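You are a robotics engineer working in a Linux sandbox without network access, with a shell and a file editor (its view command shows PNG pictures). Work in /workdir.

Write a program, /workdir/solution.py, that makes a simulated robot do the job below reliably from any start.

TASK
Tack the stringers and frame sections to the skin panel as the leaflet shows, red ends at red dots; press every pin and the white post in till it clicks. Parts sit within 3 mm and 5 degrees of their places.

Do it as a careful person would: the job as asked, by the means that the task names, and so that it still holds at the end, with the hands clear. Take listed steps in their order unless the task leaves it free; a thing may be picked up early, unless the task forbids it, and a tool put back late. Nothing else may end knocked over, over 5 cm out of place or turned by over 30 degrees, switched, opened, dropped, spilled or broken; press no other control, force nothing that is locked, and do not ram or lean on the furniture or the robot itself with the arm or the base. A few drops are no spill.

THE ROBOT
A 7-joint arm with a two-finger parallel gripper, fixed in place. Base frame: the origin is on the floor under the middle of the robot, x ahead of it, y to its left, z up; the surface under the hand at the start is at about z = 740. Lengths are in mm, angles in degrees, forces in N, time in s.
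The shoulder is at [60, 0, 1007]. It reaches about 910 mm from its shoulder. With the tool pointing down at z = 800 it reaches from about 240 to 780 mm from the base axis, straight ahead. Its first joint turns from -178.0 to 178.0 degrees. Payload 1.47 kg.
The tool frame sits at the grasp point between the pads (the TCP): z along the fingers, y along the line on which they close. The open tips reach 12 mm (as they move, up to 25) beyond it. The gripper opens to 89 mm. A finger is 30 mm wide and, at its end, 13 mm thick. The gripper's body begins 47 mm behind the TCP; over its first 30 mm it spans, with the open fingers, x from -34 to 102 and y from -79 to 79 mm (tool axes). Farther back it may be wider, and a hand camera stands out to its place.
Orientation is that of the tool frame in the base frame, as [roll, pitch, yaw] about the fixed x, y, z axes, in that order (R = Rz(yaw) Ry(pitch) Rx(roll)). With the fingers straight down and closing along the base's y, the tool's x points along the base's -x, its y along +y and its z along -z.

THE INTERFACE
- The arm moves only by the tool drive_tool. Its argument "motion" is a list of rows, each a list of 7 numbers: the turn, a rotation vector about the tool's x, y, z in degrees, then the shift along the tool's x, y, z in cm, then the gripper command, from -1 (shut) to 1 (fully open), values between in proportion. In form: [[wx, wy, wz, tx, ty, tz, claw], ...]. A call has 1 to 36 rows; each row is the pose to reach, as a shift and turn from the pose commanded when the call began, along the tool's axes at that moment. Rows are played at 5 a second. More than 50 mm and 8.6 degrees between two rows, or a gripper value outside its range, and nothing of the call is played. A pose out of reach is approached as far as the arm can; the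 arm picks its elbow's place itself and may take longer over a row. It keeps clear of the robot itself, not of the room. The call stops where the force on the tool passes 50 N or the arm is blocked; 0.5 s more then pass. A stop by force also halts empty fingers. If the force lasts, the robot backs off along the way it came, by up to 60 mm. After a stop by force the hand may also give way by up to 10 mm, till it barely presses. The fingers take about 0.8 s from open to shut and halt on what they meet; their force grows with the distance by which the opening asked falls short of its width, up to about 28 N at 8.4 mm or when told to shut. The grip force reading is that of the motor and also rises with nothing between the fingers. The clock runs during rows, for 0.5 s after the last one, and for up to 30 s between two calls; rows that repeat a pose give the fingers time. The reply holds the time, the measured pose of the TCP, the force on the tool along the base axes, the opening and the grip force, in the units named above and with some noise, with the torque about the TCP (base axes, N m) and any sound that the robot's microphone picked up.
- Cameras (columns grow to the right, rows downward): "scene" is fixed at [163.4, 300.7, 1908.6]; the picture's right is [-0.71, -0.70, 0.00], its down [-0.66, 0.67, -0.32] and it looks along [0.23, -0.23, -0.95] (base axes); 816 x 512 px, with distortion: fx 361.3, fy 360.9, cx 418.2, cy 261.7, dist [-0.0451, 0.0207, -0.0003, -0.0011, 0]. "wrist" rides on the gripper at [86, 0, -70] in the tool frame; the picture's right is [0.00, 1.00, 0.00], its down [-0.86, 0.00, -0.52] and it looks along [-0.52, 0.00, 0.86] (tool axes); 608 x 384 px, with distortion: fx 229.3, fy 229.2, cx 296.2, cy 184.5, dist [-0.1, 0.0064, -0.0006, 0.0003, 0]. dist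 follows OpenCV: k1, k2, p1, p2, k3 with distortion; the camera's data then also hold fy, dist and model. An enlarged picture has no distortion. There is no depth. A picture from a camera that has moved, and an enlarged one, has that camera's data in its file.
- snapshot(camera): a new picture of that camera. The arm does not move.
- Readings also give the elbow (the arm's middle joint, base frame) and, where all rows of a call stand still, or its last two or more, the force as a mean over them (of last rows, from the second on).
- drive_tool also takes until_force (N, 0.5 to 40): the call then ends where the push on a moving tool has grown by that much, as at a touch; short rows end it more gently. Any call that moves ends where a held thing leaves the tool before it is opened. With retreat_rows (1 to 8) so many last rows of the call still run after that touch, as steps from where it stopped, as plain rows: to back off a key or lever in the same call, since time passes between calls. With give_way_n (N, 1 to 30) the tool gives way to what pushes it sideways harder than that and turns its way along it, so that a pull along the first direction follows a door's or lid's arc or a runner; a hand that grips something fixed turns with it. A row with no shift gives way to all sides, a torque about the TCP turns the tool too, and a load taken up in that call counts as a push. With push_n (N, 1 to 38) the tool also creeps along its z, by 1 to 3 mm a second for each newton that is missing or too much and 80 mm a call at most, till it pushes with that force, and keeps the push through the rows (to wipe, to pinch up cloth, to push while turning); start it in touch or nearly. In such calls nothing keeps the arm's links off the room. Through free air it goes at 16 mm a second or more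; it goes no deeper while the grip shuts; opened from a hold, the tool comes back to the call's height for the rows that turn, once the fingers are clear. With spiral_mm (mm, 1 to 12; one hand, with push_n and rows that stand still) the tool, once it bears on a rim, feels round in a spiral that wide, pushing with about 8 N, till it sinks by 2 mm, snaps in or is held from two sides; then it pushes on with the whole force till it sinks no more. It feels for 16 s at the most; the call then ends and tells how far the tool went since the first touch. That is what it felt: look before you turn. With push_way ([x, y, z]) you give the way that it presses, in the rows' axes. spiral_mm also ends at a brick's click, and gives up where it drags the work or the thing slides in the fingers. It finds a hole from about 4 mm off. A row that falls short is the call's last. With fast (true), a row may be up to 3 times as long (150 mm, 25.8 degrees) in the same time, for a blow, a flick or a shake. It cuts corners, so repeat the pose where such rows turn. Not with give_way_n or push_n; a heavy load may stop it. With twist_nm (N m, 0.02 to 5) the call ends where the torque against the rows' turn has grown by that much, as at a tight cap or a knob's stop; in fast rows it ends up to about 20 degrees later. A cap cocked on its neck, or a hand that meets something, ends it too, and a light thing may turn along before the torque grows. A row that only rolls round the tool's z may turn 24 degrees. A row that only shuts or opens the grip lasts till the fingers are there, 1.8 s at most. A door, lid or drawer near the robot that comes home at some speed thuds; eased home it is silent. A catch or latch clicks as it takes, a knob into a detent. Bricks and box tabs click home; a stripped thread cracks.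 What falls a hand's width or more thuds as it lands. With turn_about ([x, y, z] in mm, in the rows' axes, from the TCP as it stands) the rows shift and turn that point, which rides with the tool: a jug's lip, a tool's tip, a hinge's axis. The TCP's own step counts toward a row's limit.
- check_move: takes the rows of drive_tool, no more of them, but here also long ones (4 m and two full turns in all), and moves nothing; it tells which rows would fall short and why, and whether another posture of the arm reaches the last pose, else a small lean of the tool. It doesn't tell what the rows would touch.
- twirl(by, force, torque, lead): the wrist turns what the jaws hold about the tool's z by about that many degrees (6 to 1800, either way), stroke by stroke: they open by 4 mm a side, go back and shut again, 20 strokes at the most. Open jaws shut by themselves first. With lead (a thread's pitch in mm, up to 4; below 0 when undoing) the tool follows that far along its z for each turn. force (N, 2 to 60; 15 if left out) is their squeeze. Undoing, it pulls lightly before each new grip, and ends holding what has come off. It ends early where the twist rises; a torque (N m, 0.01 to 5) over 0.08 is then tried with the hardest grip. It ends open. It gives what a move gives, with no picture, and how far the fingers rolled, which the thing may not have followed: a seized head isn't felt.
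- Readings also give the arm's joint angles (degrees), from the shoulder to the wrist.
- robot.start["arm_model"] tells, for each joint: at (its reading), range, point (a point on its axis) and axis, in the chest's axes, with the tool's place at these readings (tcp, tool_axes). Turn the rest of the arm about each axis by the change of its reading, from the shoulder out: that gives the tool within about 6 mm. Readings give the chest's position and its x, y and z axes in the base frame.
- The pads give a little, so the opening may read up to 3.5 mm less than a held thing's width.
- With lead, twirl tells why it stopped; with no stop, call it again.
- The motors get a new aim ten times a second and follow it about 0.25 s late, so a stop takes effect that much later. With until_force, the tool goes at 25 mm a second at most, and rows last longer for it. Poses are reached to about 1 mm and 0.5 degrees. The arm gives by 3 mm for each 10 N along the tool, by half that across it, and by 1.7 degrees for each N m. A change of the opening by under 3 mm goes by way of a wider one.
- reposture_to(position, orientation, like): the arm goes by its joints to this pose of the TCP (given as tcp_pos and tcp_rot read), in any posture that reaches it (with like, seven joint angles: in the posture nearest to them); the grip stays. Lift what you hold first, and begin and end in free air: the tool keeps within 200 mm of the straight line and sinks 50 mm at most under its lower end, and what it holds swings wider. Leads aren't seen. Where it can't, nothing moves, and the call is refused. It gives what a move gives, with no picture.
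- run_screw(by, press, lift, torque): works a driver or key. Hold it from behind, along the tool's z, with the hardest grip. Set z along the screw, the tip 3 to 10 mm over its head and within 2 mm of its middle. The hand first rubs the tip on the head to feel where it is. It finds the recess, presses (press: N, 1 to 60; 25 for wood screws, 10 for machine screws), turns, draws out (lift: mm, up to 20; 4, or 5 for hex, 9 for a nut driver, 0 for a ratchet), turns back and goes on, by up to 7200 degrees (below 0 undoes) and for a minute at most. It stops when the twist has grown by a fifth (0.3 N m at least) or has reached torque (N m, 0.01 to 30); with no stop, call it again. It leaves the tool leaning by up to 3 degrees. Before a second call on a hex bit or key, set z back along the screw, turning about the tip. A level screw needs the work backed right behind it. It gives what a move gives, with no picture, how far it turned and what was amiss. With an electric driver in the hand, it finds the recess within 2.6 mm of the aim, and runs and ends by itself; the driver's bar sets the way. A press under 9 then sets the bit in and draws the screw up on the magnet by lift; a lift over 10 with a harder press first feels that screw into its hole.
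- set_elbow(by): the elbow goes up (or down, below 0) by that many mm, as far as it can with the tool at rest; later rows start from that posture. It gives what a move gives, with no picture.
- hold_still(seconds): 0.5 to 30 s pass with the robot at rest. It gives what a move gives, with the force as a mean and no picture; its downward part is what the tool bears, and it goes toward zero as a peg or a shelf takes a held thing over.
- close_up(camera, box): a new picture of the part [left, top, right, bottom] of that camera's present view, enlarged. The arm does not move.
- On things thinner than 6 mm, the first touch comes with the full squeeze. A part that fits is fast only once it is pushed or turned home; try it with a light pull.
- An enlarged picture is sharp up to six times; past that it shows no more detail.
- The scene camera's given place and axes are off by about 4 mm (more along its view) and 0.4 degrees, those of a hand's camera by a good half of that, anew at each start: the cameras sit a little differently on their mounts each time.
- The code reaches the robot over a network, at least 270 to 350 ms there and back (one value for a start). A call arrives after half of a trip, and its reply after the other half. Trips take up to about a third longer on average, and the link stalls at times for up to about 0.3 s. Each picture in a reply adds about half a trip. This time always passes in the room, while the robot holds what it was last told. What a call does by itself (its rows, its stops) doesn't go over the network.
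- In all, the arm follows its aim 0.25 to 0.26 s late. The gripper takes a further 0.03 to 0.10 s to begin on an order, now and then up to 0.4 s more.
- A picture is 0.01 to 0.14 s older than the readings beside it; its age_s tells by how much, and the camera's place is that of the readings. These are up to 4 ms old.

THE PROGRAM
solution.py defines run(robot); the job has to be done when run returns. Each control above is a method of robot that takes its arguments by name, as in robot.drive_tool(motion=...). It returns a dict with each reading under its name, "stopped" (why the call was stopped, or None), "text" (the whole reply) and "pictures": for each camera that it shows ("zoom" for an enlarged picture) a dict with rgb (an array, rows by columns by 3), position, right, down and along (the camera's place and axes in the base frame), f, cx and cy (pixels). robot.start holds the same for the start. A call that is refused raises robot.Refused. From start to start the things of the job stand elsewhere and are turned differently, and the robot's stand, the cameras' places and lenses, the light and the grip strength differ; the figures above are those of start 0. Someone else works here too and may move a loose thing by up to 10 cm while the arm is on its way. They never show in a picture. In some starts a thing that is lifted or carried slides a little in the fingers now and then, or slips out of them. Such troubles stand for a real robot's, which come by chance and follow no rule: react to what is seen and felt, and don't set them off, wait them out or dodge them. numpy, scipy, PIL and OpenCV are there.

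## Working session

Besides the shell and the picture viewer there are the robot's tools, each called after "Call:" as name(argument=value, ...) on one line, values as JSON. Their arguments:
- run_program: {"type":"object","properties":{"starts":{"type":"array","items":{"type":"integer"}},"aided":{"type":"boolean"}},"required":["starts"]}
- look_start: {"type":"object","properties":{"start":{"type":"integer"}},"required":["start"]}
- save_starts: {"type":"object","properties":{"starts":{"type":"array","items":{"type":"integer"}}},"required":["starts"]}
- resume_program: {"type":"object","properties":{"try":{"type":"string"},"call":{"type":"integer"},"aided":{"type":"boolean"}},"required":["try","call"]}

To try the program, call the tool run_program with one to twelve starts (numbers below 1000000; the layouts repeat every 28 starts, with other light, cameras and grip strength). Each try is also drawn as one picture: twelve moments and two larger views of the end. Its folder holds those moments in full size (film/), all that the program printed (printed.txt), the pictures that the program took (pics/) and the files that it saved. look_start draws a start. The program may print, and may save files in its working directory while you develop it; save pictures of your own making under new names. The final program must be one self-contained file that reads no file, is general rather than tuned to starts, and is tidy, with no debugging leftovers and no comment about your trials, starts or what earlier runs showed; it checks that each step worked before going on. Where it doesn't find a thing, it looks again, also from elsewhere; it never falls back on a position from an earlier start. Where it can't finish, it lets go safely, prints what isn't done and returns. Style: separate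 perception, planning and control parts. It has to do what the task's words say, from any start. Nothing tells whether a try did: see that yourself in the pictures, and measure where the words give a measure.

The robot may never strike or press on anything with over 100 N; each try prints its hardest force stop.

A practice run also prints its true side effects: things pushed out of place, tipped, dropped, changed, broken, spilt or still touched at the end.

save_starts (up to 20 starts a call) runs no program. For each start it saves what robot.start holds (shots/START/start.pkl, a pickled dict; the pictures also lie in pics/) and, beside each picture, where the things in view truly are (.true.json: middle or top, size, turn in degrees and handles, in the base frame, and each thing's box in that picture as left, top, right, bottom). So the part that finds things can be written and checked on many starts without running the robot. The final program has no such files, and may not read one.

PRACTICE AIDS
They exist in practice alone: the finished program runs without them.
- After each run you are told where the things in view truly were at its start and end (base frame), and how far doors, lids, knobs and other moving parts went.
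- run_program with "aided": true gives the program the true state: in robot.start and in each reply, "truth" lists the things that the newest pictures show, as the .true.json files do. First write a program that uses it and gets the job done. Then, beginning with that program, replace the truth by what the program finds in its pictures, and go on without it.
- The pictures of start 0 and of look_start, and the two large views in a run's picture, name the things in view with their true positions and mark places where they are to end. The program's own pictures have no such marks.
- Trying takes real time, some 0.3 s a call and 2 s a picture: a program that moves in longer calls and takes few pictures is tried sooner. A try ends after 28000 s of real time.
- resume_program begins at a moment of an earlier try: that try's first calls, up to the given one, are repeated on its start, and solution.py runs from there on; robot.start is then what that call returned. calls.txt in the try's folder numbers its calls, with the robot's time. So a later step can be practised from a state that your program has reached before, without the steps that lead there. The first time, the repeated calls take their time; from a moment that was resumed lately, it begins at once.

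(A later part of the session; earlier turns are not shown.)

```bash
cd /workdir && cat src/70_lookout.py src/55_righting.py src/57_shoving.py; cat dev/x_log.py dev/x_job.py dev/x_short.py dev/res.py dev/notes.sh
```

```text
# ======================================================================================
# Control: carrying the camera about to find things
# ======================================================================================

SURVEY_TILES = [(-85, -490), (195, -490), (195, -230), (-85, -230), (-60, 0), (130, 0),
                (-85, 230), (195, 230), (195, 490), (-85, 490)]


class Missing(Trouble):
    """A thing is not where it was thought to be."""

    def __init__(self, thing, what="is not where it was seen"):
        super().__init__(f"a {thing.kind.name} {what}")
        self.thing = thing


class Lookout:
    """Takes the hand camera to where it sees what is asked for."""

    def __init__(self, arm, bench):
        self.arm, self.bench = arm, bench
        self.camera = HandCamera(arm)
        self.surveys = 0

    def planner(self):
        return Planner(self.arm.kin, self.bench.obstacles())

    def can_face(self, target, distance, toward=UP, facings=None):
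        """Bring the camera to a distance from a target, about in the direction `toward`.

        Returns whether there is a place to look from.
        """
        planner = self.planner()
        return any(self.arm.travel(planner, pose, q) for farther in (0, 50, 120)
                   for pose, q in planner.viewpoints(self.camera.mount, target, distance + farther,
                                                     self.arm.joints, toward, facings)[:4])

    def face(self, *view):
        if not self.can_face(*view):
            raise Trouble("no place to look from")

    def around(self, target, radius):
        return self.camera.shoot(target + radius * heading(np.arange(8) * np.pi / 4))

    def in_hand(self, hold):
        """A picture of the pin between the fingers."""
        room = box((-36, 36), (-12, 12), (-12, 12))
        return self.camera.shoot(room.at(self.arm.pose @ hold.part).corners())

    def locate_panel(self):
        """Find the panel from above, then measure it and the camera's mounting together."""
        level = NOMINAL_BENCH_HEIGHT - BENCH_Z
        patch = green_patch([View(p) for p in self.arm.robot.start["pictures"].values()], level)
        guesses = [] if patch is None else [patch.mean(0)]
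        guesses += list(450 * heading(np.radians([0, 50, -50, 100, -100])) + level * UP)
        for guess in guesses:
            for _ in range(2):
                self.face(guess, 400)
                view = self.around(guess, 420)
                self.bench.panel = find_panel(view, level)
                if self.bench.panel and self._measure_panel():
                    return
                self.bench.panel = None
                patch = green_patch([view], level)
                if patch is None:
                    break
                guess = patch.mean(0)
        raise Trouble("the skin panel is not found")

    def _measure_panel(self):
        panel, views = self.bench.panel, []
        ahead = bearing(panel.axis)
        for x, y, toward, facing in ((0, 70, (0, 0, 1), 0), (0, 55, (0, 0.7, 1), 90),
                                     (0, 0, (0.6, 0, 1), 0), (0, -55, (0, -0.7, 1), -90),
                                     (0, -70, (0, 0, 1), 0)):
            target = panel([x, y, 0])
            self.face(target, 225, panel.R @ unit(toward),
                      ahead + (facing + np.array([0, 25, -25])) * DEG)
            views.append(self.around(target, 105))
        try:
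            panel, _, _ = calibrate(views, panel, 9)
            self.bench.panel, self.camera.correction, error = calibrate(views, panel, 7)
        except Trouble:
            return False
        return error < 0.5

    def survey(self):
        """Look over the whole bench, each time from other angles, and note every loose part."""
        panel, views = self.bench.panel, []
        toward = panel.R @ unit(UP + 0.35 * (self.surveys > 0) * heading(2.1 * self.surveys))
        self.surveys += 1
        for x, y in SURVEY_TILES:
            if self.can_face(panel([x, y, BENCH_Z]), 370, toward,
                             bearing(panel.axis) + np.radians([0, 15, -15, 40, -40])):
                views.append(self.camera.shoot(panel(
                    [(x + a, y + b, BENCH_Z) for a in (-140, 140) for b in (-190, 190)])))
        self.bench.forget(*self.bench.loose())
        studies = [Study(view, self.bench) for view in views]
        if self.bench.leaflet is LEAFLET_ZONE:
            self.bench.leaflet = find_leaflet(studies, panel)
        note_bars(studies, self.bench)
        for view in views:
            note_pins(Study(view, self.bench), self.bench)

    def search(self, point):
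        """Look widely round a point, and note what lies there now."""
        self.face(point, 380)
        note_bars([Study(self.around(point, 250), self.bench, self.bench.loose())], self.bench)
        note_pins(Study(self.around(point, 150), self.bench), self.bench)

    def inspect_bar(self, bar):
        """Measure a bar: on its holes if it stands upright, else on its outline from three sides."""
        level, studies = pose_along(bar.pose.p, bar.pose.axis), []
        reach = bar.kind.half_length + 15
        for lean in (-0.5, 0, 0.7):
            self.face(level.p, 270, unit(UP + lean * level.R[:, 1]),
                      bearing(level.axis) + np.radians([90, -90, 60, -60, 120, -120]))
            view = self.camera.shoot(box((-reach, reach), (-45, 45), (-10, 40)).at(level).corners())
            studies.append(Study(view, self.bench, [bar]))
            if len(studies) == 3:
                bar.pose, bar.score = fit_fallen_bar(studies, bar)
            if len(studies) > 1 and bar.pose.R[2, 2] > 0.99:
                pose = fit_upright_bar(studies[:2], self.bench, bar)
                if pose is not None:
                    bar.pose, bar.score = pose, 1.0
                    return
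        if bar.score < 0.55:
            raise Missing(bar)

    def inspect_pin(self, pin):
        """Measure a pin from two sides, and note its neighbours. Returns it as seen now."""
        across, studies = pose_along(pin.pose.p, pin.pose.axis).R[:, 1], []
        across *= np.sign(across @ (self.arm.pose.p - pin.pose.p)) or 1
        along, lean = np.cross(UP, across), 0.5 + 0.3 * abs(pin.pose.axis[2])
        obstacles = self.bench.obstacles([pin])

        def hidden(toward):
            sight = pin_body(pin)[:, None] + np.arange(8, 60, 4)[:, None] * toward
            return (obstacles.distance(sight).min(1) < 3).mean() > 0.3
        for toward in sorted(unit(UP + lean * np.array([across, -across, along, -along])), key=hidden):
            if len(studies) < 2 and self.can_face(pin.pose.p, 200, toward):
                studies.append(Study(self.around(pin.pose.p, 75), self.bench))
                note_pins(studies[-1], self.bench)
                seen = self.bench.nearest(pin.kind, pin.pose.p, 30)
                if seen is None:
                    raise Missing(pin)
                pin = seen
        if not studies:
            raise Trouble("no place to look from")
        pin.pose, pin.score = pin_from_two_sides(studies, self.bench, pin)
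        if pin.score < 0.5:
            raise Missing(pin)
        return pin

    def confirm(self, thing):
        """From the hover above a thing, check that it is still there and refine its pose."""
        if isinstance(thing.kind, BarKind):
            if not thing.upright:
                return
            study = Study(self.around(thing.pose.p, 60), self.bench, [thing])
            nominal, seen = bar_holes([study], thing.kind, thing.pose, 3).transpose(1, 0, 2)
            if len(seen) and abs(seen - nominal).max() < 1.8:
                thing.pose = thing.pose.nudged([(seen - nominal)[:, 0].mean(), 0, 0, 0, 0, 0])
            elif study.shows(level_grid(thing.pose, (-6, 6), (-5, 5), 5, thing.kind.flange)).all():
                raise Missing(thing)
        else:
            study = Study(self.around(thing.pose.p, 45), self.bench)
            pose, score = pin_nearby(study, self.bench, thing)
            if score < 0.45 or np.linalg.norm(pose.p - thing.pose.p) > 3:
                raise Missing(thing)
            thing.pose = pose
LIP_OVERLAP = 5.5


def pinch(roll, tips, width, station, facing, cost=0.0):
    """The hold across a bar, with the fingertips at a point (y, z) of its section.

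    The hand is straight above the bar when the bar has this roll.
    """
    R = rot_x(-roll) @ attitude(facing)
    return Hold(Pose([station, *tips] - finger_reach(width) * R[:, 2], R).inverse(), width, cost)


def bar_holds(kind):
    """Holds from above, across the web and the lip."""
    return [pinch(0, (kind.spine, kind.flange + above + 4 * (kind is FRAME)),
                  kind.lip - kind.web[0], station, facing, abs(station) / 25 + above / 4)
            for facing, station, above in itertools.product(
                (0, np.pi), (0, 18, -18, 36, -36), (3, 6, 14) + (20,) * (kind is FRAME))]


def base_hold(kind, depth, station, facing, cost=0.0):
    """The hold on a bar that is upside down, across the width of its flange."""
    return pinch(np.pi, ((kind.edge + kind.web[1]) / 2, depth), kind.web[1] - kind.edge,
                 station, facing, cost)


def salvage_holds(kind):
    """Holds from all round a bar's section, for a bar that has fallen."""
    edge, _, _, tip, _, _ = kind.section[:, 1:]
    span = tip - edge
    downward = unit([-span[1], span[0]])
    holds = bar_holds(kind)
    for facing, station, depth in itertools.product((0, np.pi), kind.stations, (12, 8, 5)):
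        cost = abs(station) / 25 + 8 / depth
        holds += [
            pinch(-np.pi / 2, (kind.edge + depth, kind.flange / 2), kind.flange,
                  station, facing, cost),
            base_hold(kind, depth, station, facing, cost),
            pinch(np.pi / 2, (kind.web[1] - depth, kind.height / 2), kind.height,
                  station, facing, cost),
            pinch(np.arctan2(*-downward), edge + span / 2 + downward * (depth - 3),
                  np.linalg.norm(span), station, facing, cost + 1)]
    return holds


class BarPlanner(GraspPlanner):
    """Plans the way of a stringer or frame section, and how to stand it up if it has fallen.

    From a roof it is tipped upside down and laid on its side; from its side it is rocked
    onto its flange. From any other pose it is carried to a free spot first.
    """

    PLAY = (20, 14, 9, 6)

    def rests_at(self, roll):
        return abs(wrap(self.thing.pose.roll - roll)) < 9 * DEG

    def rocking(self, near):
        """(visit, poses) of shut fingers that rock the bar up by the edge of its flange."""
        kind, pose = self.thing.kind, self.thing.pose
        heel = pose(kind.section[1])
        ground = pose_along(heel, pose.axis * [1, 1, 0])
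        landing = level_grid(ground, (-kind.half_length, kind.half_length),
                             (kind.edge - kind.web[1] - 6, -2), 5, 6)
        if (not self.rests_at(kind.side_roll) or abs(pose.axis[2]) > 0.02
                or abs(heel[2] - self.bench.level_under(heel)) > 2.5
                or self.obstacles.distance(landing).min() < 3):
            return None, None
        for station, facing in itertools.product(kind.stations, (0, np.pi)):
            R = attitude(bearing(pose.axis) + facing)
            edge = ground.local(pose(kind.section[5] + [station, 0, 0]))
            arc = [Pose(ground(rot_x(angle) @ edge + [0, -4, finger_reach(0)]), R)
                   for angle in (*np.radians((0, 15, 30, 45, 58)), -kind.side_roll - 6 * DEG)]
            visit = self.visit(arc[0], 0, [0], near)
            if visit and visit.cost < 3 and self.room(arc[-1], [0]) > LEAST_ROOM:
                return visit, arc[1:]
        return None, None

    def tipping(self, near):
        """(hold, visit) for a bar that lies like a roof: one fingertip goes on top of its lip."""
        kind, options = self.thing.kind, []
        if not self.rests_at(kind.roof_roll):
            return None, None
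        across = rot_x(-kind.roof_roll)[:, 1]
        edge, _, lip, *_ = kind.section
        gap = (edge - lip) @ across + 8
        tips = (lip + across * (LIP_OVERLAP + gap / 2))[1:]
        for station, facing in itertools.product(kind.stations, (0, np.pi)):
            pose = pinch(kind.roof_roll, tips, gap, station, facing).tool(self.thing.pose)
            visit = self.visit(pose.raised(-4), gap, [gap], near)
            if visit is not None:
                visit.pose = pose
                options.append((visit.cost + abs(station) / 25 + self.tried_before(pose),
                                base_hold(kind, kind.height - 4.5, station, facing), visit))
        cost, hold, visit = min(options, key=lambda option: option[0], default=(np.inf, None, None))
        return (hold, visit) if cost < 5 else (None, None)

    def free_strips(self, near):
        """Level poses on the bench top along which the bar has room, the handiest first."""
        kind = self.thing.kind
        along = np.linspace(-kind.half_length, kind.half_length, 13)
        strips = []
        for angle in bearing(self.bench.panel.axis) + np.arange(0, 180, 15) * DEG:
            spots = self.bench_spots(25)
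            lines = spots[:, None] + along[:, None] * heading(angle) + 6 * UP
            x, y, _ = np.moveaxis(self.bench.panel.local(lines), -1, 0)
            room = np.minimum(self.obstacles.distance(lines, 100, floor=False),
                              np.minimum(x - BENCH_X[0] + 20, BENCH_Y[1] - abs(y))).min(1)
            cost = self.awkwardness(spots, near) / 2 - room / 15
            strips += [(cost[i], Pose(spots[i], rot_z(angle)))
                       for i in np.nonzero(room > kind.height + 5)[0]]
        return [strip for _, strip in sorted(strips, key=lambda strip: strip[0])]

    def laying(self, hold, near):
        """(bar pose, visit) that lays the held bar down as nearly upright as the hold allows."""
        kind = self.thing.kind
        held = np.arctan2(*-hold.part.R[2, 1:])
        roll = next(roll for roll in (0, 42 * DEG, kind.side_roll, -132 * DEG, kind.roof_roll)
                    if abs(wrap(roll - held)) < STEEPEST_ROLL)
        corners = kind.section @ rot_x(roll).T
        resting = Pose([0, -corners[:, 1].mean(), -corners[:, 2].min()], rot_x(roll))
        for strip in self.free_strips(self.kin.tool(near).p)[:60]:
            for way, drop in itertools.product((0, np.pi), (0.3, 3, 6)):
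                pose = strip @ Pose(R=rot_z(way)) @ resting
                visit = self.placing(hold, pose.raised(drop), near)
                if (visit is not None and visit.cost < 3
                        and self.room(withdrawn(visit.pose), [visit.opening]) > LEAST_ROOM):
                    visit.shortfall = drop + 3
                    return pose, visit
        return None, None


def withdrawn(pose):
    """Where a tool that lies far over to one side goes, level, to get out from under a bar."""
    return pose.shifted(-50 * unit(pose.R[:, 2] * [1, 1, 0]) * (abs(pose.R[2, 1]) > 0.5))
@dataclass
class Shove:
    """A short move of a thing over the surface, by the tool's `stroke` from a visit.

    The thing is pinched if the visit has an opening, else it is under the shut fingertips.
    """
    visit: Visit
    stroke: np.ndarray
    result: Pose


class ShovePlanner(GraspPlanner):
    """Plans how to get a thing out of a spot that is too tight for any hold."""

    def __init__(self, kinematics, bench, thing):
        super().__init__(kinematics, bench, thing)
        kind = thing.kind
        self.rolls = isinstance(kind, PinKind)
        if self.rolls:
            stations = np.arange(kind.head + 1, kind.shoulder - 3, 3)
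            self.ridge = (thing.pose(stations[:, None] * [1, 0, 0])
                          + np.interp(stations, *np.array(kind.outline).T)[:, None] * UP)
            self.holds = [hold for hold in carrying_holds(kind) if hold.part.R[2, 2] < -0.99]
            askew = wrap(4 * (bearing(bench.panel.axis) - bearing(thing.pose.axis))) / 4
            askew *= abs(askew) < 12 * DEG
            self.pinches = [end_hold(kind, askew + facing, 0, side * shift, above)
                            for shift in (7, 11, 13, 15, 16, 17, 18, 19) for side in (1, -1)
                            for facing in (np.pi / 2, -np.pi / 2) for above in (0, 3.2)]
        else:
            corner = max(kind.section[::-1], key=lambda corner: round(thing.pose(corner)[2]))
            self.ridge = thing.pose(corner + np.arange(-15, 21, 5)[:, None] * [1, 0, 0])
            self.holds = bar_holds(kind) if thing.upright else salvage_holds(kind)
            self.pinches = []

    def ease(self, pose):
        """2 if the thing could be taken up from a pose, 1 if only pinched there, else 0."""
        def fits(hold):
            tool = hold.tool(pose)
            return (tool.R[2, 2] < -0.65 and self.room(tool, [hold.width + 12]) > 2
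                    and self.posture(tool)[0] is not None)
        if self.thing_free(pose, 45 * UP) and any(map(fits, self.holds)):
            return 2
        return int(any(map(fits, self.pinches)))

    def pads_on_top(self, slip):
        """Poses of the shut fingertips on the ridge that stay on it while it slips under them."""
        options = []
        for along, quarter in itertools.product((self.bench.panel, self.thing.pose), range(4)):
            R = attitude(bearing(along.axis) + quarter * np.pi / 2)
            middles = level_grid(Pose(self.ridge.mean(0), R), (-30, 30), (-30, 30), 2).reshape(-1, 3)
            inside = [((FINGER_HALF_WIDTH, 13) - abs((ridge - middles[:, None]) @ R)[..., :2]).min(-1)
                      for ridge in (self.ridge, self.ridge + slip)]
            margin = np.sort(np.minimum(*inside), 1)[:, -3]
            middles[:, 2] = np.where(inside[0] > -2, self.ridge[:, 2], 0).max(1)
            rim = shell((-FINGER_HALF_WIDTH, FINGER_HALF_WIDTH), (-13, 13), (0, 0), 4) @ R.T
            useful = np.nonzero(margin > -1.5)[0]
            room = np.min([self.obstacles.distance(middles[useful, None] + rim + height * UP, 6)
                           for height in (0, 7, 25)], (0, 2)) if len(useful) else []
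            options += [(min(margin[i], 6) + min(space, 3), Pose(middles[i] + finger_reach(0) * UP, R))
                        for i, space in zip(useful, room) if space > LEAST_ROOM]
        return [pose for _, pose in sorted(options, key=lambda option: -option[0])]

    def shifts(self):
        """Free level shifts of the thing that make it easier to get at, the best first."""
        pose, lesser = self.thing.pose, []
        for length, angle in itertools.product((12, 18, 26, 38), np.arange(16) * np.pi / 8):
            shift = length * heading(bearing(self.bench.panel.axis) + angle)
            topples = not self.rolls and self.thing.upright and shift @ pose.R[:, 1] > 0
            if not topples and self.thing_free(pose.raised(1.8), shift):
                ease = self.ease(pose.shifted(shift))
                if ease == 2:
                    yield shift
                elif ease == 1:
                    lesser.append(shift)
        yield from lesser

    def shoving(self, near):
        """The best Shove, or None. A pin that is dragged crosswise rolls, at half the pace."""
        def hand_free(start, stroke, gap):
            return all(self.room(start.shifted(t * stroke), [gap]) > LEAST_ROOM for t in (0.3, 0.6, 1))
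        pinches = [visit for visit in (self.taking(hold, near) for hold in self.pinches)
                   if visit and visit.cost < 4]
        across = unit(np.cross(UP, self.thing.pose.axis))
        for shift in self.shifts():
            result = self.thing.pose.shifted(shift)
            for visit in pinches:
                if hand_free(visit.pose, shift, visit.opening):
                    return Shove(visit, shift, result)
            stroke = shift + self.rolls * across * (shift @ across)
            for start in self.pads_on_top(shift - stroke)[:400:5]:
                visit = hand_free(start, stroke, 0) and self.visit(start, 0, [0], near)
                if visit and visit.cost + self.tried_before(start) < 4:
                    return Shove(visit, stroke, result)
        return None


import json, time
class Logged:
    """dev wrapper: logs calls, refusals and picture metadata"""
    def __init__(s, robot):
        s.r = robot; s.log = {'pics': [], 'refused': [], 'calls': []}; s.tag = ''; s.last = robot.start; s.truth = {}; s.n = 0
    def __getattr__(s, k):
        a = getattr(s.r, k)
        if k in ('start', 'Refused'): return a
        def call(**kw):
            s.n += 1
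            try:
                r = a(**kw)
            except s.r.Refused as e:
                s.log['refused'].append(dict(n=s.n, k=k, kw=kw, q=s.last['joint angles'], why=str(e)))
                raise
            if k == 'check_move': return r
            if 'tcp_pos' in r: s.last = r
            s.log['calls'].append(dict(n=s.n, k=k, tag=s.tag, kw={x: (y if x != 'motion' else [len(y), y[-1]]) for x, y in kw.items()}, **{x: r.get(x) for x in ('time', 'tcp_pos', 'tcp_rot', 'contact_force', 'mean force', 'ft_torque', 'finger_gap', 'finger_force', 'joint angles', 'stopped', 'heard')}))
            if k in ('close_up', 'snapshot'):
                s.log['pics'].append(dict(n=s.n, tag=s.tag, truth=r.get('truth'), pos=s.last['tcp_pos'], rot=s.last['tcp_rot'], gap=s.last['finger_gap']))
            return r
        return call
    def save(s): json.dump(s.log, open('log.json', 'w'))

import traceback
def guarded(f):
    def run(robot):
        robot = Logged(robot); t0 = time.time(); c0 = time.process_time()
        try: f(robot)
        except Exception as e:
            open('error.txt', 'w').write(traceback.format_exc()); print('EXC', repr(e), traceback.extract_tb(e.__traceback__)[-1].lineno)
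        robot.save()
        print('wall', round(time.time() - t0), 'cpu', round(time.process_time() - c0), 'refused', len(robot.log['refused']))
    return run
NOTES = []
ROBOT = []
JOB = []
def note(*a):
    NOTES.append(' '.join(f'{x:.1f}' if isinstance(x, (float, np.floating)) else str(x) for x in a) + f' @{ROBOT[0].n};')

_in_hand = Lookout.in_hand
def in_hand(s, hold):
    r = s.arm.robot; r.tag = 'hand'; v = _in_hand(s, hold); r.tag = ''
    w = JOB[0].hand; r.log['pics'][-1].update(hold=[hold.part.p.tolist(), hold.part.R.tolist()], kind=w.held.kind.name)
    return v
Lookout.in_hand = in_hand
_init = Job.__init__
def init(s, robot):
    _init(s, robot); JOB[:] = [s]
Job.__init__ = init
_survey = Lookout.survey
def survey(s, *a):
    s.arm.robot.tag = 'survey'; _survey(s, *a); s.arm.robot.tag = ''
    note('\nsurvey', *[f'{k.name[0]}{len(s.bench.of(k, False))}' for k in ORDER])
Lookout.survey = survey
_recover = Job.recover
def recover(s, *a):
    r = s.arm.robot
    if 'truth' in r.start:
        r.tag = 'truth'; r.snapshot(camera='scene'); r.tag = ''
    _recover(s, *a)
Job.recover = recover
_shoot = HandCamera.shoot
def shoot(s, points):
    v = _shoot(s, points); b = JOB[0].bench
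    s.arm.robot.log['pics'][-1]['things'] = [(o.kind.name, o.pose.p.round(2).tolist(), o.pose.R.round(5).tolist(), o.placed, float(o.score)) for o in b.things]
    return v
HandCamera.shoot = shoot
_run = run
_print = print
def print(*a):
    if not str(a[0]).startswith('Trying'): _print(*a)

@guarded
def run(robot):
    np.set_printoptions(precision=1, suppress=True); ROBOT[:] = [robot]
    try: _run(robot)
    finally:
        job = JOB[0]
        open('notes.txt', 'w').write(' '.join(NOTES) + '\n')
        _print('troubles', sum('TROUBLE' in n for n in NOTES))
        P = job.bench.panel; C = job.lookout.camera.correction
        robot.log['leaflet'] = [job.bench.leaflet.pose.p.tolist(), job.bench.leaflet.pose.R.tolist()]; robot.log['mount'] = job.lookout.camera.mount.p.tolist(); robot.log['panel'] = [P.p.tolist(), P.R.tolist()]; robot.log['corr'] = [C.p.tolist(), C.R.tolist()]
_fill = Job.fill
def fill(s, step):
    if s.bench.of(GOLD, True): raise Trouble('short')
    _fill(s, step)
Job.fill = fill
import sys,json,glob
L=json.load(open(glob.glob('/workdir/runs/'+sys.argv[1]+'*')[0]+'/log.json'))
open('/workdir/dev/x_res.py','w').write(f'''
def resumed(robot, placed={sys.argv[2]}):
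    start = dict(robot.start); start['pictures'] = robot.snapshot(camera='wrist')['pictures']
    robot.start = start
    job = Job(robot); b = job.bench; arm = job.arm
    arm.opening = 0 if arm.reading['finger_force'] > 15 else arm.gap
    b.panel = Pose(*{L['panel']}); job.lookout.camera.correction = Pose(*{L['corr']}); job.lookout.camera.mount.p = np.array({L['mount']})
    b.leaflet = LEAFLET.at(Pose([250, -10, BENCH_Z]))
    b.things = [Thing(k, b.panel @ p, placed=True) for k in ORDER for p in k.places][:placed]
    return job
''')
#!/bin/bash
# notes.sh RUN : only the lines with troubles (ALL=1 for everything)
python3 - "$@" <<'P'
import sys,re,glob,os
for run in sys.argv[1:]:
    s=open(glob.glob('/workdir/runs/'+run+'*')[0]+'/notes.txt').read()
    s=re.sub(r'(TROUBLE|FURTHER)([^@]*)@(\d+);',lambda m:m[1][0]+'!'+m[2].replace(' a ',' ').replace('is not where it was seen','gone').replace('cannot be gripped where it lies','ungrippable')+'#'+m[3]+';',s)
    s=re.sub(r' @\d+;',';',s)
    print('==',run,'\n'.join(l for l in s.split('\n') if os.environ.get('ALL') or '!' in l or 'roll' in l and ' 100;' not in l or l.startswith('survey') or l.startswith('stands')))
P
```

```bash
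cd /workdir && cat src/50_grasps.py src/45_paths.py; dev/build.sh dev/x_log.py dev/x_job.py dev/x_short.py
```

```text
# ======================================================================================
# Planning: how to take hold of a part and where to bring the hand with it
# ======================================================================================

HOVER = 55.0
ENTRY = 17.0
RELEASE_PLAY = 7.0
STEEPEST_ROLL = 50 * DEG


@dataclass(eq=False)
class Hold:
    """A way to hold a part: its pose in the tool frame and its width between the pads."""
    part: Pose
    width: float
    cost: float = 0.0

    def tool(self, pose):
        """Where the tool is when the part has this pose."""
        return pose @ self.part.inverse()


@dataclass
class Visit:
    """A pose that the tool goes down to, and the posture at the hover above it."""
    pose: Pose
    posture: np.ndarray
    opening: float
    cost: float
    shortfall: float = 0.0


def entry(pose):
    """Where the last, gentle move to a pose starts: back up along the faces of the pads."""
    across = pose.R[:, 1]
    return pose.shifted(ENTRY * unit(UP - across * across[2]))


def hover_over(pose):
    return entry(pose).raised(HOVER - ENTRY)


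def hold_by_corner(R, corner, width, cost):
    """The hold with tool axes R and the fingers' lowest corner at a point, in part axes."""
    side = -np.sign(R[2, 0]) if abs(R[2, 0]) > 1e-6 else 0.0
    lowest = R @ [side * FINGER_HALF_WIDTH, 0, finger_reach(width)]
    return Hold(Pose(corner - lowest, R).inverse(), width, cost)


def corner_depth(kind, station):
    """How far under a lying pin's axis a finger's corner can go."""
    middle, axis = kind.lying(np.zeros(3), np.array([1.0, 0.0, 0.0]))
    return (middle + station * axis)[2] - FLOOR_ROOM - 0.1


def setting_holds(kind):
    """Holds from behind, with the head's ring well within the pads and the point ahead."""
    holds = []
    for slant, station, cost in ((58, 10, 0.0), (62, 11, 0.2), (53, 8.5, 0.3)):
        station += kind.head
        holds.append(hold_by_corner(attitude(0, slant * DEG),
                                    [station, 0, -corner_depth(kind, station)],
                                    2 * kind.radius, cost))
    return holds


def straight_hold(kind):
    """The hold from straight behind, for a pin that stands."""
    return hold_by_corner(attitude(0, np.pi / 2), [kind.head + 21, 0, -FINGER_HALF_WIDTH],
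                          2 * kind.radius, 0.0)


def end_hold(kind, facing, tilt, shift, above):
    """A hold on a lying pin by its two ends; `shift` is across it, `above` off the surface."""
    corner = shift * heading(facing) - UP * (corner_depth(kind, 0) - above)
    level = hold_by_corner(attitude(facing, tilt * DEG), corner, kind.point - kind.head, 0)
    return Hold(level.part @ Pose(R=rot_y(kind.droop)), level.width,
                1.5 + abs(tilt) / 100 + abs(shift) / 20 + above / 2)


def carrying_holds(kind):
    """Holds that serve to lay a pin down elsewhere: from the side, or by its two ends."""
    holds = []
    middle = (kind.head + kind.shoulder) / 2
    for facing, tilt, shift, above in itertools.product(
            (0, np.pi), (0, 20, 40, 58, -20), (0, 7, -7, 13, -13, 19, -19, 25, -25), (0, 3.2)):
        if tilt == 0 or abs(shift) < 15:
            depth = corner_depth(kind, middle + shift + 15 * (tilt == 0)) - above
            cost = abs(tilt) / 100 + abs(shift) / 20 + above / 2 + (abs(shift) > 20)
            holds.append(hold_by_corner(attitude(facing, tilt * DEG), [middle + shift, 0, -depth],
                                        2 * kind.radius, cost))
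    return holds + [end_hold(kind, facing, tilt, shift, above)
                    for facing, above in itertools.product((np.pi / 2, -np.pi / 2), (0, 3.2))
                    for tilt, shift in ((0, 0), (0, 7), (0, -7), (0, 11), (0, -11), (20, -3),
                                        (-20, 3), (35, -1), (50, 0), (60, 1))]


def rolled(hold, angle):
    """The same hold on a pin, from farther round its axis."""
    return Hold(hold.part @ Pose(R=turn([angle, 0, 0])), hold.width, hold.cost)


class GraspPlanner(Planner):
    """Plans the visits that take a thing up and set it down."""

    PLAY = (12, 8, 5)

    def __init__(self, kinematics, bench, thing):
        super().__init__(kinematics, bench.obstacles(without=[thing]))
        self.bench, self.thing = bench, thing

    def room(self, pose, gaps):
        """Clearance of the hand on its way to a pose and back, with the fingers at these gaps."""
        fingers = pose(np.vstack([finger_points(gap) for gap in gaps]))
        if fingers[:, 2].min() < self.obstacles.floor + FLOOR_ROOM / 2:
            return -1.0
        shifts = [height * UP for height in (0, 8, ENTRY, 32, HOVER)]
        if abs(pose.R[2, 1]) > 0.05:
            way = entry(pose).p - pose.p
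            shifts += [way / 2, way, way + 15 * UP]
        hand, room = pose(HAND_POINTS), np.inf
        for shift in shifts:
            room = min(room, self.obstacles.distance(fingers + shift, 8, floor=False).min(),
                       self.obstacles.distance(hand + shift, 12).min() - 4)
            if room < LEAST_ROOM:
                break
        return room

    def thing_free(self, pose, way):
        """Whether the thing can go some way from a pose, and get no deeper into anything."""
        steps = np.linspace(0, 1, int(np.linalg.norm(way) / 2) + 2)[:, None, None]
        room = self.obstacles.distance(pose(self.thing.kind.hull) + steps * way, 2, floor=False).min(1)
        return room.min() > min(room[0], 0) - 0.4

    def visit(self, pose, width, openings, near=None):
        """The visit to a pose with the first opening that leaves the most room, or None."""
        room, opening = -np.inf, None
        for option in openings:
            found = self.room(pose, (width, option))
            if found > room + 0.5:
                room, opening = found, option
            if room > 3.5 or found < -6:
                break
        if room < LEAST_ROOM:
            return None
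        q, cost = self.posture(hover_over(pose), near, [entry(pose), pose], 0.1)
        if q is None:
            return None
        return Visit(pose, q, opening, cost + 0.25 * max(0.0, 5 - room)
                     + 0.05 * (openings[0] - opening))

    def tried_before(self, pose):
        """The cost of a tool pose in which the fingers have failed already."""
        return sum(4 * (np.linalg.norm(shift) < 8 and np.linalg.norm(twist) < 15 * DEG)
                   for shift, twist in map(pose.offset, self.bench.failed_grips))

    def taking(self, hold, near=None):
        """The visit that takes the thing up in this hold, or None."""
        pose = hold.tool(self.thing.pose)
        if pose.R[2, 2] > -0.3 or abs(pose.R[2, 1]) > np.sin(STEEPEST_ROLL):
            return None
        visit = self.visit(pose, hold.width, [hold.width + more for more in self.PLAY], near)
        if visit is not None:
            visit.cost += self.tried_before(pose) + 2 * pose.R[2, 1] ** 2
        return visit

    def ways_round(self, hold):
        return [hold]

    def best_taking(self, holds, near=None, extra=lambda hold: 0.0):
        """The best (hold, visit); `extra` gives the cost of what is to follow in a hold."""
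        best, least = (None, None), np.inf
        for hold in sorted(holds, key=lambda hold: hold.cost):
            if hold.cost + 0.8 > least:
                break
            for way in self.ways_round(hold):
                visit = self.taking(way, near)
                if visit is not None and hold.cost + visit.cost < least:
                    cost = hold.cost + visit.cost + extra(hold)
                    if cost < least:
                        best, least = (way, visit), cost
        return best

    def placing(self, hold, pose, near=None):
        """The visit that sets the held thing down in a pose, or None."""
        return self.visit(hold.tool(pose), hold.width,
                          [hold.width + RELEASE_PLAY + more for more in (4, 0)], near)

    def bench_spots(self, step):
        return level_grid(self.bench.panel, (-120, 200), (-600, 600), step, BENCH_Z).reshape(-1, 3)

    @staticmethod
    def awkwardness(spots, near):
        """The cost of spots that are far from a point, or at an unhandy distance from the arm."""
        return (np.linalg.norm(spots - near, axis=1) / 400
                + abs(np.linalg.norm(spots[:, :2], axis=1) - 540) / 100)


class PinPlanner(GraspPlanner):
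    """Plans the way of a pin or the post into a hole."""

    def ways_round(self, hold):
        """The hold from each side of the pin's axis that could be free, upright ones first."""
        if self.bench.lies_flat(self.thing):
            return [hold]
        return [rolled(hold, angle * DEG) for angle in sorted(np.arange(-180, 180, 15), key=abs)]

    def setting(self, hold, place, near=None):
        """The best visit that puts the held pin into a hole, most of the way."""
        visits = []
        for angle in np.arange(0, 360, 10) * DEG:
            for shortfall in (3.5, 6.0):
                pose = rolled(hold, angle).tool(place.raised(shortfall))
                visit = self.visit(pose, hold.width, [hold.width + RELEASE_PLAY], near)
                if visit is not None:
                    visit.shortfall, visit.cost = shortfall, visit.cost + 0.15 * shortfall
                    visits.append(visit)
                    break
        return min(visits, key=lambda visit: visit.cost, default=None)

    def pressing(self, place, near=None):
        """The visit that brings the shut fingertips down on the head of a pin that is home."""
        head = place([self.thing.kind.head, 0, 0]) + finger_reach(0) * UP
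        ahead = bearing(self.bench.panel.axis)
        visits = [self.visit(Pose(head, attitude(ahead + quarter * np.pi / 2)), 0, [0], near)
                  for quarter in range(4)]
        return min(filter(None, visits), key=lambda visit: visit.cost, default=None)

    def free_rack_places(self, near):
        """The empty holes of the racks for this kind of pin, the handiest first."""
        places = [self.bench.panel @ place for place in self.thing.kind.rack_places]
        spots = np.array([place.p for place in places])
        free = self.obstacles.distance(spots + 10 * UP) > 15
        return [places[i] for i in np.argsort(self.awkwardness(spots, near)) if free[i]]

    def laying(self, hold, near):
        """(pin pose, visit) that lays the held pin down where it can be taken to be set."""
        kind = self.thing.kind
        usual, spots = setting_holds(kind)[0], self.bench_spots(20)
        room = self.obstacles.distance(spots + 6 * UP, 75, floor=False)
        order = np.argsort(self.awkwardness(spots, self.kin.tool(near).p) - room / 25)
        hand = hold.part.local([15, 0, -100])
        level = rolled(hold, np.arctan2(-hand[1], hand[2]))
        for spot in spots[order[room[order] > 38]][:60:3]:
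            for swing in np.radians((0, 30, -30, 60, -60, 90, -90)):
                pose = pose_along(*kind.lying(spot, heading(bearing(spot) + swing)))
                later = self.visit(usual.tool(pose), usual.width, [usual.width + 20])
                if later is None or later.cost > 2.5:
                    continue
                for drop, angle in itertools.product((0.3, 2, 5), (0, 15, -15, 30, -30)):
                    visit = self.placing(rolled(level, angle * DEG), pose.raised(drop), near)
                    if visit is not None:
                        return pose, visit
        return None, None


@dataclass
class Leg:
    """One carry of a pin: into a hole (`goal`), or else to a handier spot on the bench."""
    hold: Hold
    taking: Visit
    goal: Pose
    carries: int


class PinRoutes:
    """Chooses the next carry that brings a pin nearer to one hole of the work.

    A lying pin can only be taken aslant. Where the hole leaves no room for that, the pin is
    first stood in a rack, and taken from there with the hand straight above it.
    """

    def __init__(self, kinematics, bench, kind, place):
        self.kin, self.bench, self.place = kinematics, bench, place
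        self.aslant, self.straight = setting_holds(kind), straight_hold(kind)
        self.carrying = carrying_holds(kind)
        self.costs = {}

    def next_leg(self, pin, near):
        planner = PinPlanner(self.kin, self.bench, pin)
        if not planner.thing_free(pin.pose, 45 * UP):
            return None

        def leg(holds, goal, carries):
            def setting_cost(hold):
                if (hold, *goal.p) not in self.costs:
                    visit = planner.setting(hold, goal)
                    self.costs[hold, *goal.p] = visit.cost if visit else np.inf
                return self.costs[hold, *goal.p]
            if all(setting_cost(hold) == np.inf for hold in holds):
                return None
            hold, visit = planner.best_taking(holds, near, setting_cost)
            return Leg(hold, visit, goal, carries) if hold and visit.cost < 4 else None

        found = leg(self.aslant + [self.straight], self.place, 1)
        if found is None and self.costs[self.aslant[0], *self.place.p] == np.inf:
            racks = planner.free_rack_places(self.place.p)[:3]
            found = next(filter(None, (leg(self.aslant, goal, 2) for goal in racks)), None)
        if found is None:
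            hold, visit = planner.best_taking(self.carrying, near)
            found = hold and Leg(hold, visit, None, 3)
        return found
# ======================================================================================
# Planning: postures, paths and viewpoints
# ======================================================================================

JOINT_EFFORT = np.array([1.0, 1.0, 0.7, 0.7, 0.6, 0.6, 0.45])
FLOOR_ROOM = 0.6
LEAST_ROOM = 1.2


class Bench:
    """What is known of the bench: the panel's pose and every part on it."""

    def __init__(self, panel=None):
        self.panel = panel
        self.leaflet = LEAFLET_ZONE
        self.wood = np.array([5.15, 0.09, 0.32])
        self.things = []
        self.misses = []
        self.failed_grips = []

    @property
    def top(self):
        return self.panel.p[2] + BENCH_Z if self.panel else NOMINAL_BENCH_HEIGHT

    def of(self, kind, placed=None):
        return [t for t in self.things if t.kind is kind and placed in (None, t.placed)]

    def bars(self, placed=None):
        return self.of(STRINGER, placed) + self.of(FRAME, placed)

    def loose(self):
        return [thing for thing in self.things if not thing.placed]

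    def lacks(self, kind):
        """How many of a kind are still to be set."""
        return len(kind.places) - len(self.of(kind, placed=True))

    def may_lie(self, thing):
        """Whether a loose thing can be where it seems: only those in work get on the panel."""
        in_work = next(filter(self.lacks, ORDER), None)
        return thing.kind is in_work or self.level_under(thing.pose.p) == self.top

    def forget(self, *things):
        self.things = [other for other in self.things if other not in things]

    def misses_at(self, thing, since=0):
        """How often a step has failed with a part from the spot where a thing lies."""
        return sum(np.linalg.norm((thing.pose.p - p)[:2]) < 15 for p in self.misses[since:])

    def level_under(self, points):
        """Height of the skin or the bench top, whichever is under each point."""
        on_skin = (abs(self.panel.local(points)[..., :2]) < PANEL_BASE.half[:2]).all(-1)
        return np.where(on_skin, self.panel.p[2], self.top)

    def lies_flat(self, pin):
        p = pin.pose.p
        middle, axis = pin.kind.lying(np.r_[p[:2], self.level_under(p)], pin.pose.axis)
        return np.linalg.norm(middle - p) < 0.3 and np.linalg.norm(axis - pin.pose.axis) < 0.01

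    def nearest(self, kind, point, within):
        """The loose thing of a kind that is nearest to a point, or None."""
        def distance(thing):
            return np.linalg.norm(thing.pose.p - point)
        thing = min(self.of(kind, placed=False), key=distance, default=None)
        return thing if thing and distance(thing) < within else None

    def fixtures(self):
        """The fixed solids; fingertips may come as near to the skin as to the bench top."""
        dowels = [box((x - 3, x + 3), (y - 3, y + 3), (0, 11)) for x, y, _ in DOWELS]
        base = PANEL_BASE.at(Pose((FLOOR_ROOM / 2 - LEAST_ROOM) * UP))
        solids = [base, self.leaflet] + RACKS + SURROUNDINGS + dowels
        return [solid.at(self.panel) for solid in solids]

    def obstacles(self, without=()):
        if self.panel is None:
            unknown = box((-2000, 2000), (-2000, 2000), (0, self.top + 100))
            return Obstacles([unknown], -np.inf)
        loose = [s for thing in self.things if thing not in without for s in thing.solids]
        return Obstacles(self.fixtures() + loose, self.top)


class Planner:
    """Finds postures and joint paths that keep the arm clear of given obstacles."""

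    def __init__(self, kinematics, obstacles, load=None):
        self.kin = kinematics
        self.obstacles = obstacles
        coarse = shell((-15, 15), (-58, 58), (-45, 25), 15)
        self.outline = np.vstack([HAND_POINTS, coarse] + ([] if load is None else [load]))

    def arm_clear(self, q):
        middles, radii = self.kin.spheres(q)
        room = (self.obstacles.distance(middles, beyond=100) - radii).min(1)
        return (room > 8) & ~self.kin.folded_on_itself(q)

    def hand_room(self, pose):
        return self.obstacles.distance(pose(self.outline)).min()

    def posture(self, pose, near=None, then=(), pull=0.35):
        """The best (posture, cost) at a pose from which straight moves reach `then`."""
        q = self.kin.postures(pose)
        if not len(q):
            return None, np.inf
        cost = self.kin.strain(q)
        if near is not None:
            cost = cost + pull * np.linalg.norm((q - near) * JOINT_EFFORT, axis=1)
        best = np.argsort(cost)[::2][:40]
        q, cost = q[best], cost[best]
        cost[~self.arm_clear(q)] = np.inf
        last = q
        for later in then:
            options = self.kin.postures(later)
            if not len(options) or cost.min() == np.inf:
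                return None, np.inf
            change = abs(last[:, None] - options[None]).max(2)
            last = options[(change + 0.1 * self.kin.strain(options)).argmin(1)]
            cost = cost + 0.5 * self.kin.strain(last)
            cost[(change.min(1) > 32 * DEG) | ~self.arm_clear(last)] = np.inf
        return (q[cost.argmin()], cost.min()) if cost.min() < np.inf else (None, np.inf)

    def hop_clear(self, a, b):
        """Whether a straight move of the joints is clear and keeps near the tool's line."""
        steps = int(abs((b - a) * JOINT_EFFORT).max() / (4 * DEG)) + 3
        t = np.linspace(0, 1, steps)[:, None]
        q = a + (b - a) * t
        *_, p, R = self.kin.links(q)
        if (np.linalg.norm(p - p[0] - (p[-1] - p[0]) * t, axis=1).max() > 130
                or p[:, 2].min() < min(p[0, 2], p[-1, 2]) - 30
                or p[:, 2].max() > max(p[0, 2], p[-1, 2]) + 60
                or not self.arm_clear(q[1:-1]).all()):
            return False
        room = [self.hand_room(Pose(*place)) for place in zip(p, R)]
        return min(room[1:-1]) >= min(14, room[0] - 1, room[-1] - 1)

    def path(self, a, b, depth=3):
        """Postures that lead from a to b, or None."""
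        if self.hop_clear(a, b):
            return [b]
        if depth == 0:
            return None
        middle = (a + b) / 2
        start, end, halfway = self.kin.tool(a), self.kin.tool(b), self.kin.tool(middle)
        on_line = (start.p + end.p) / 2
        upright = turn_between(halfway.R[:, 2], -UP) @ halfway.R
        attempts = 0
        for lift, R, blend in itertools.product((0, 45, 100, 180), (halfway.R, upright), (0, 1)):
            place = on_line + blend * (halfway.p - on_line) * [1, 1, 0] + lift * UP
            if self.hand_room(Pose(place, R)) < 25:
                continue
            via, _ = self.posture(Pose(place, R), middle, pull=3)
            if via is None or abs(via - middle).max() > 60 * DEG:
                continue
            first = self.path(a, via, depth - 1)
            second = first and self.path(via, b, depth - 1)
            if second:
                return first + second
            attempts += 1
            if attempts > depth:
                break
        return None

    def viewpoints(self, mount, target, distance, near, toward=UP, facings=None, slack=35 * DEG):
        """(pose, posture) pairs, best first, that see a target from about a given direction.

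        The target appears somewhat above the picture's middle, clear of the fingers.
        """
        inward = unit((self.kin.shoulder - target) * [1, 1, 0])
        sight = mount.R @ unit([0, -0.3, 1])
        level = np.arctan2(-sight[0], sight[2])
        found = []
        for give in np.arange(0, slack + 0.01, 12 * DEG):
            back = unit(toward + inward * np.tan(give))
            for facing in np.arange(12) * 30 * DEG if facings is None else facings:
                R = turn_between(UP, back) @ attitude(facing, level)
                pose = Pose(target + back * distance - R @ mount.p, R)
                q, cost = self.posture(pose, near)
                if q is not None and self.hand_room(pose) > 16:
                    found.append((cost + 2.5 * give, pose, q))
            if len(found) >= 3 and min(f[0] for f in found) < 2.5 * give + 1.2:
                break
        return [f[1:] for f in sorted(found, key=lambda f: f[0])]


2939 solution.py
```

Call:
run_program(starts=[6], aided=true)

```text
start 6: the program ran to its end; ended at 266 s after 142 calls; force stops 0; side effects: none; picture: runs/045_start6/film.png
truly, at the start (base frame, mm): stringer middle [251.0, 487.0, 751.0], turned 45.0 degrees; frame section middle [605.0, 168.0, 760.0], turned -45.0 degrees; stringer middle [205.0, 533.0, 751.0], turned 45.0 degrees; frame section middle [656.0, 117.0, 760.0], turned -45.0 degrees; gold tack pin middle [46.0, 537.0, 746.0], turned 172.0 degrees; gold tack pin middle [195.0, 772.0, 746.0], turned 180.0 degrees; gold tack pin middle [278.0, 749.0, 746.0], turned -143.0 degrees; gold tack pin middle [156.0, 597.0, 768.0], turned -45.0 degrees; gold tack pin middle [15.0, 620.0, 746.0], turned 58.0 degrees; black tack pin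 middle [427.0, 86.0, 746.0], turned -140.0 degrees; black tack pin middle [913.0, 161.0, 746.0], turned -108.0 degrees; black tack pin middle [657.0, -106.0, 746.0], turned -156.0 degrees; black tack pin middle [324.0, 146.0, 746.0], turned -101.0 degrees; black tack pin middle [728.0, -68.0, 746.0], turned 80.0 degrees; black tack pin middle [710.0, 299.0, 746.0], turned -88.0 degrees; white cable post middle [444.0, 22.0, 749.0], turned 69.0 degrees
truly, at the end (base frame, mm): stringer middle [451.0, 349.0, 773.0], turned -45.0 degrees; frame section middle [605.0, 168.0, 760.0], turned -45.0 degrees; stringer middle [380.0, 278.0, 773.0], turned -45.0 degrees; frame section middle [656.0, 117.0, 760.0], turned -45.0 degrees; gold tack pin middle [46.0, 537.0, 746.0], turned 172.0 degrees; gold tack pin middle [195.0, 772.0, 746.0], turned 180.0 degrees; gold tack pin middle [278.0, 749.0, 746.0], turned -143.0 degrees; gold tack pin middle [364.0, 431.0, 775.0], turned -127.0 degrees; gold tack pin middle [15.0, 620.0, 746.0], turned 58.0 degrees; gold tack pin middle [190.0, 335.0, 746.0], turned -146.0 degrees; black tack pin middle [427.0, 86.0, 746.0], turned -140.0 degrees; black tack pin middle [913.0, 161.0, 746.0], turned -108.0 degrees; black tack pin middle [657.0, -106.0, 746.0], turned -156.0 degrees; black tack pin middle [324.0, 146.0, 746.0], turned -101.0 degrees; black tack pin middle [728.0, -68.0, 746.0], turned 80.0 degrees; black tack pin middle [710.0, 299.0, 746.0], turned -88.0 degrees
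Stopped: short
Not done: 5 x gold pin, 2 x frame section, 6 x black pin, 1 x white post
troubles 0
wall 356 cpu 28 refused 0
```

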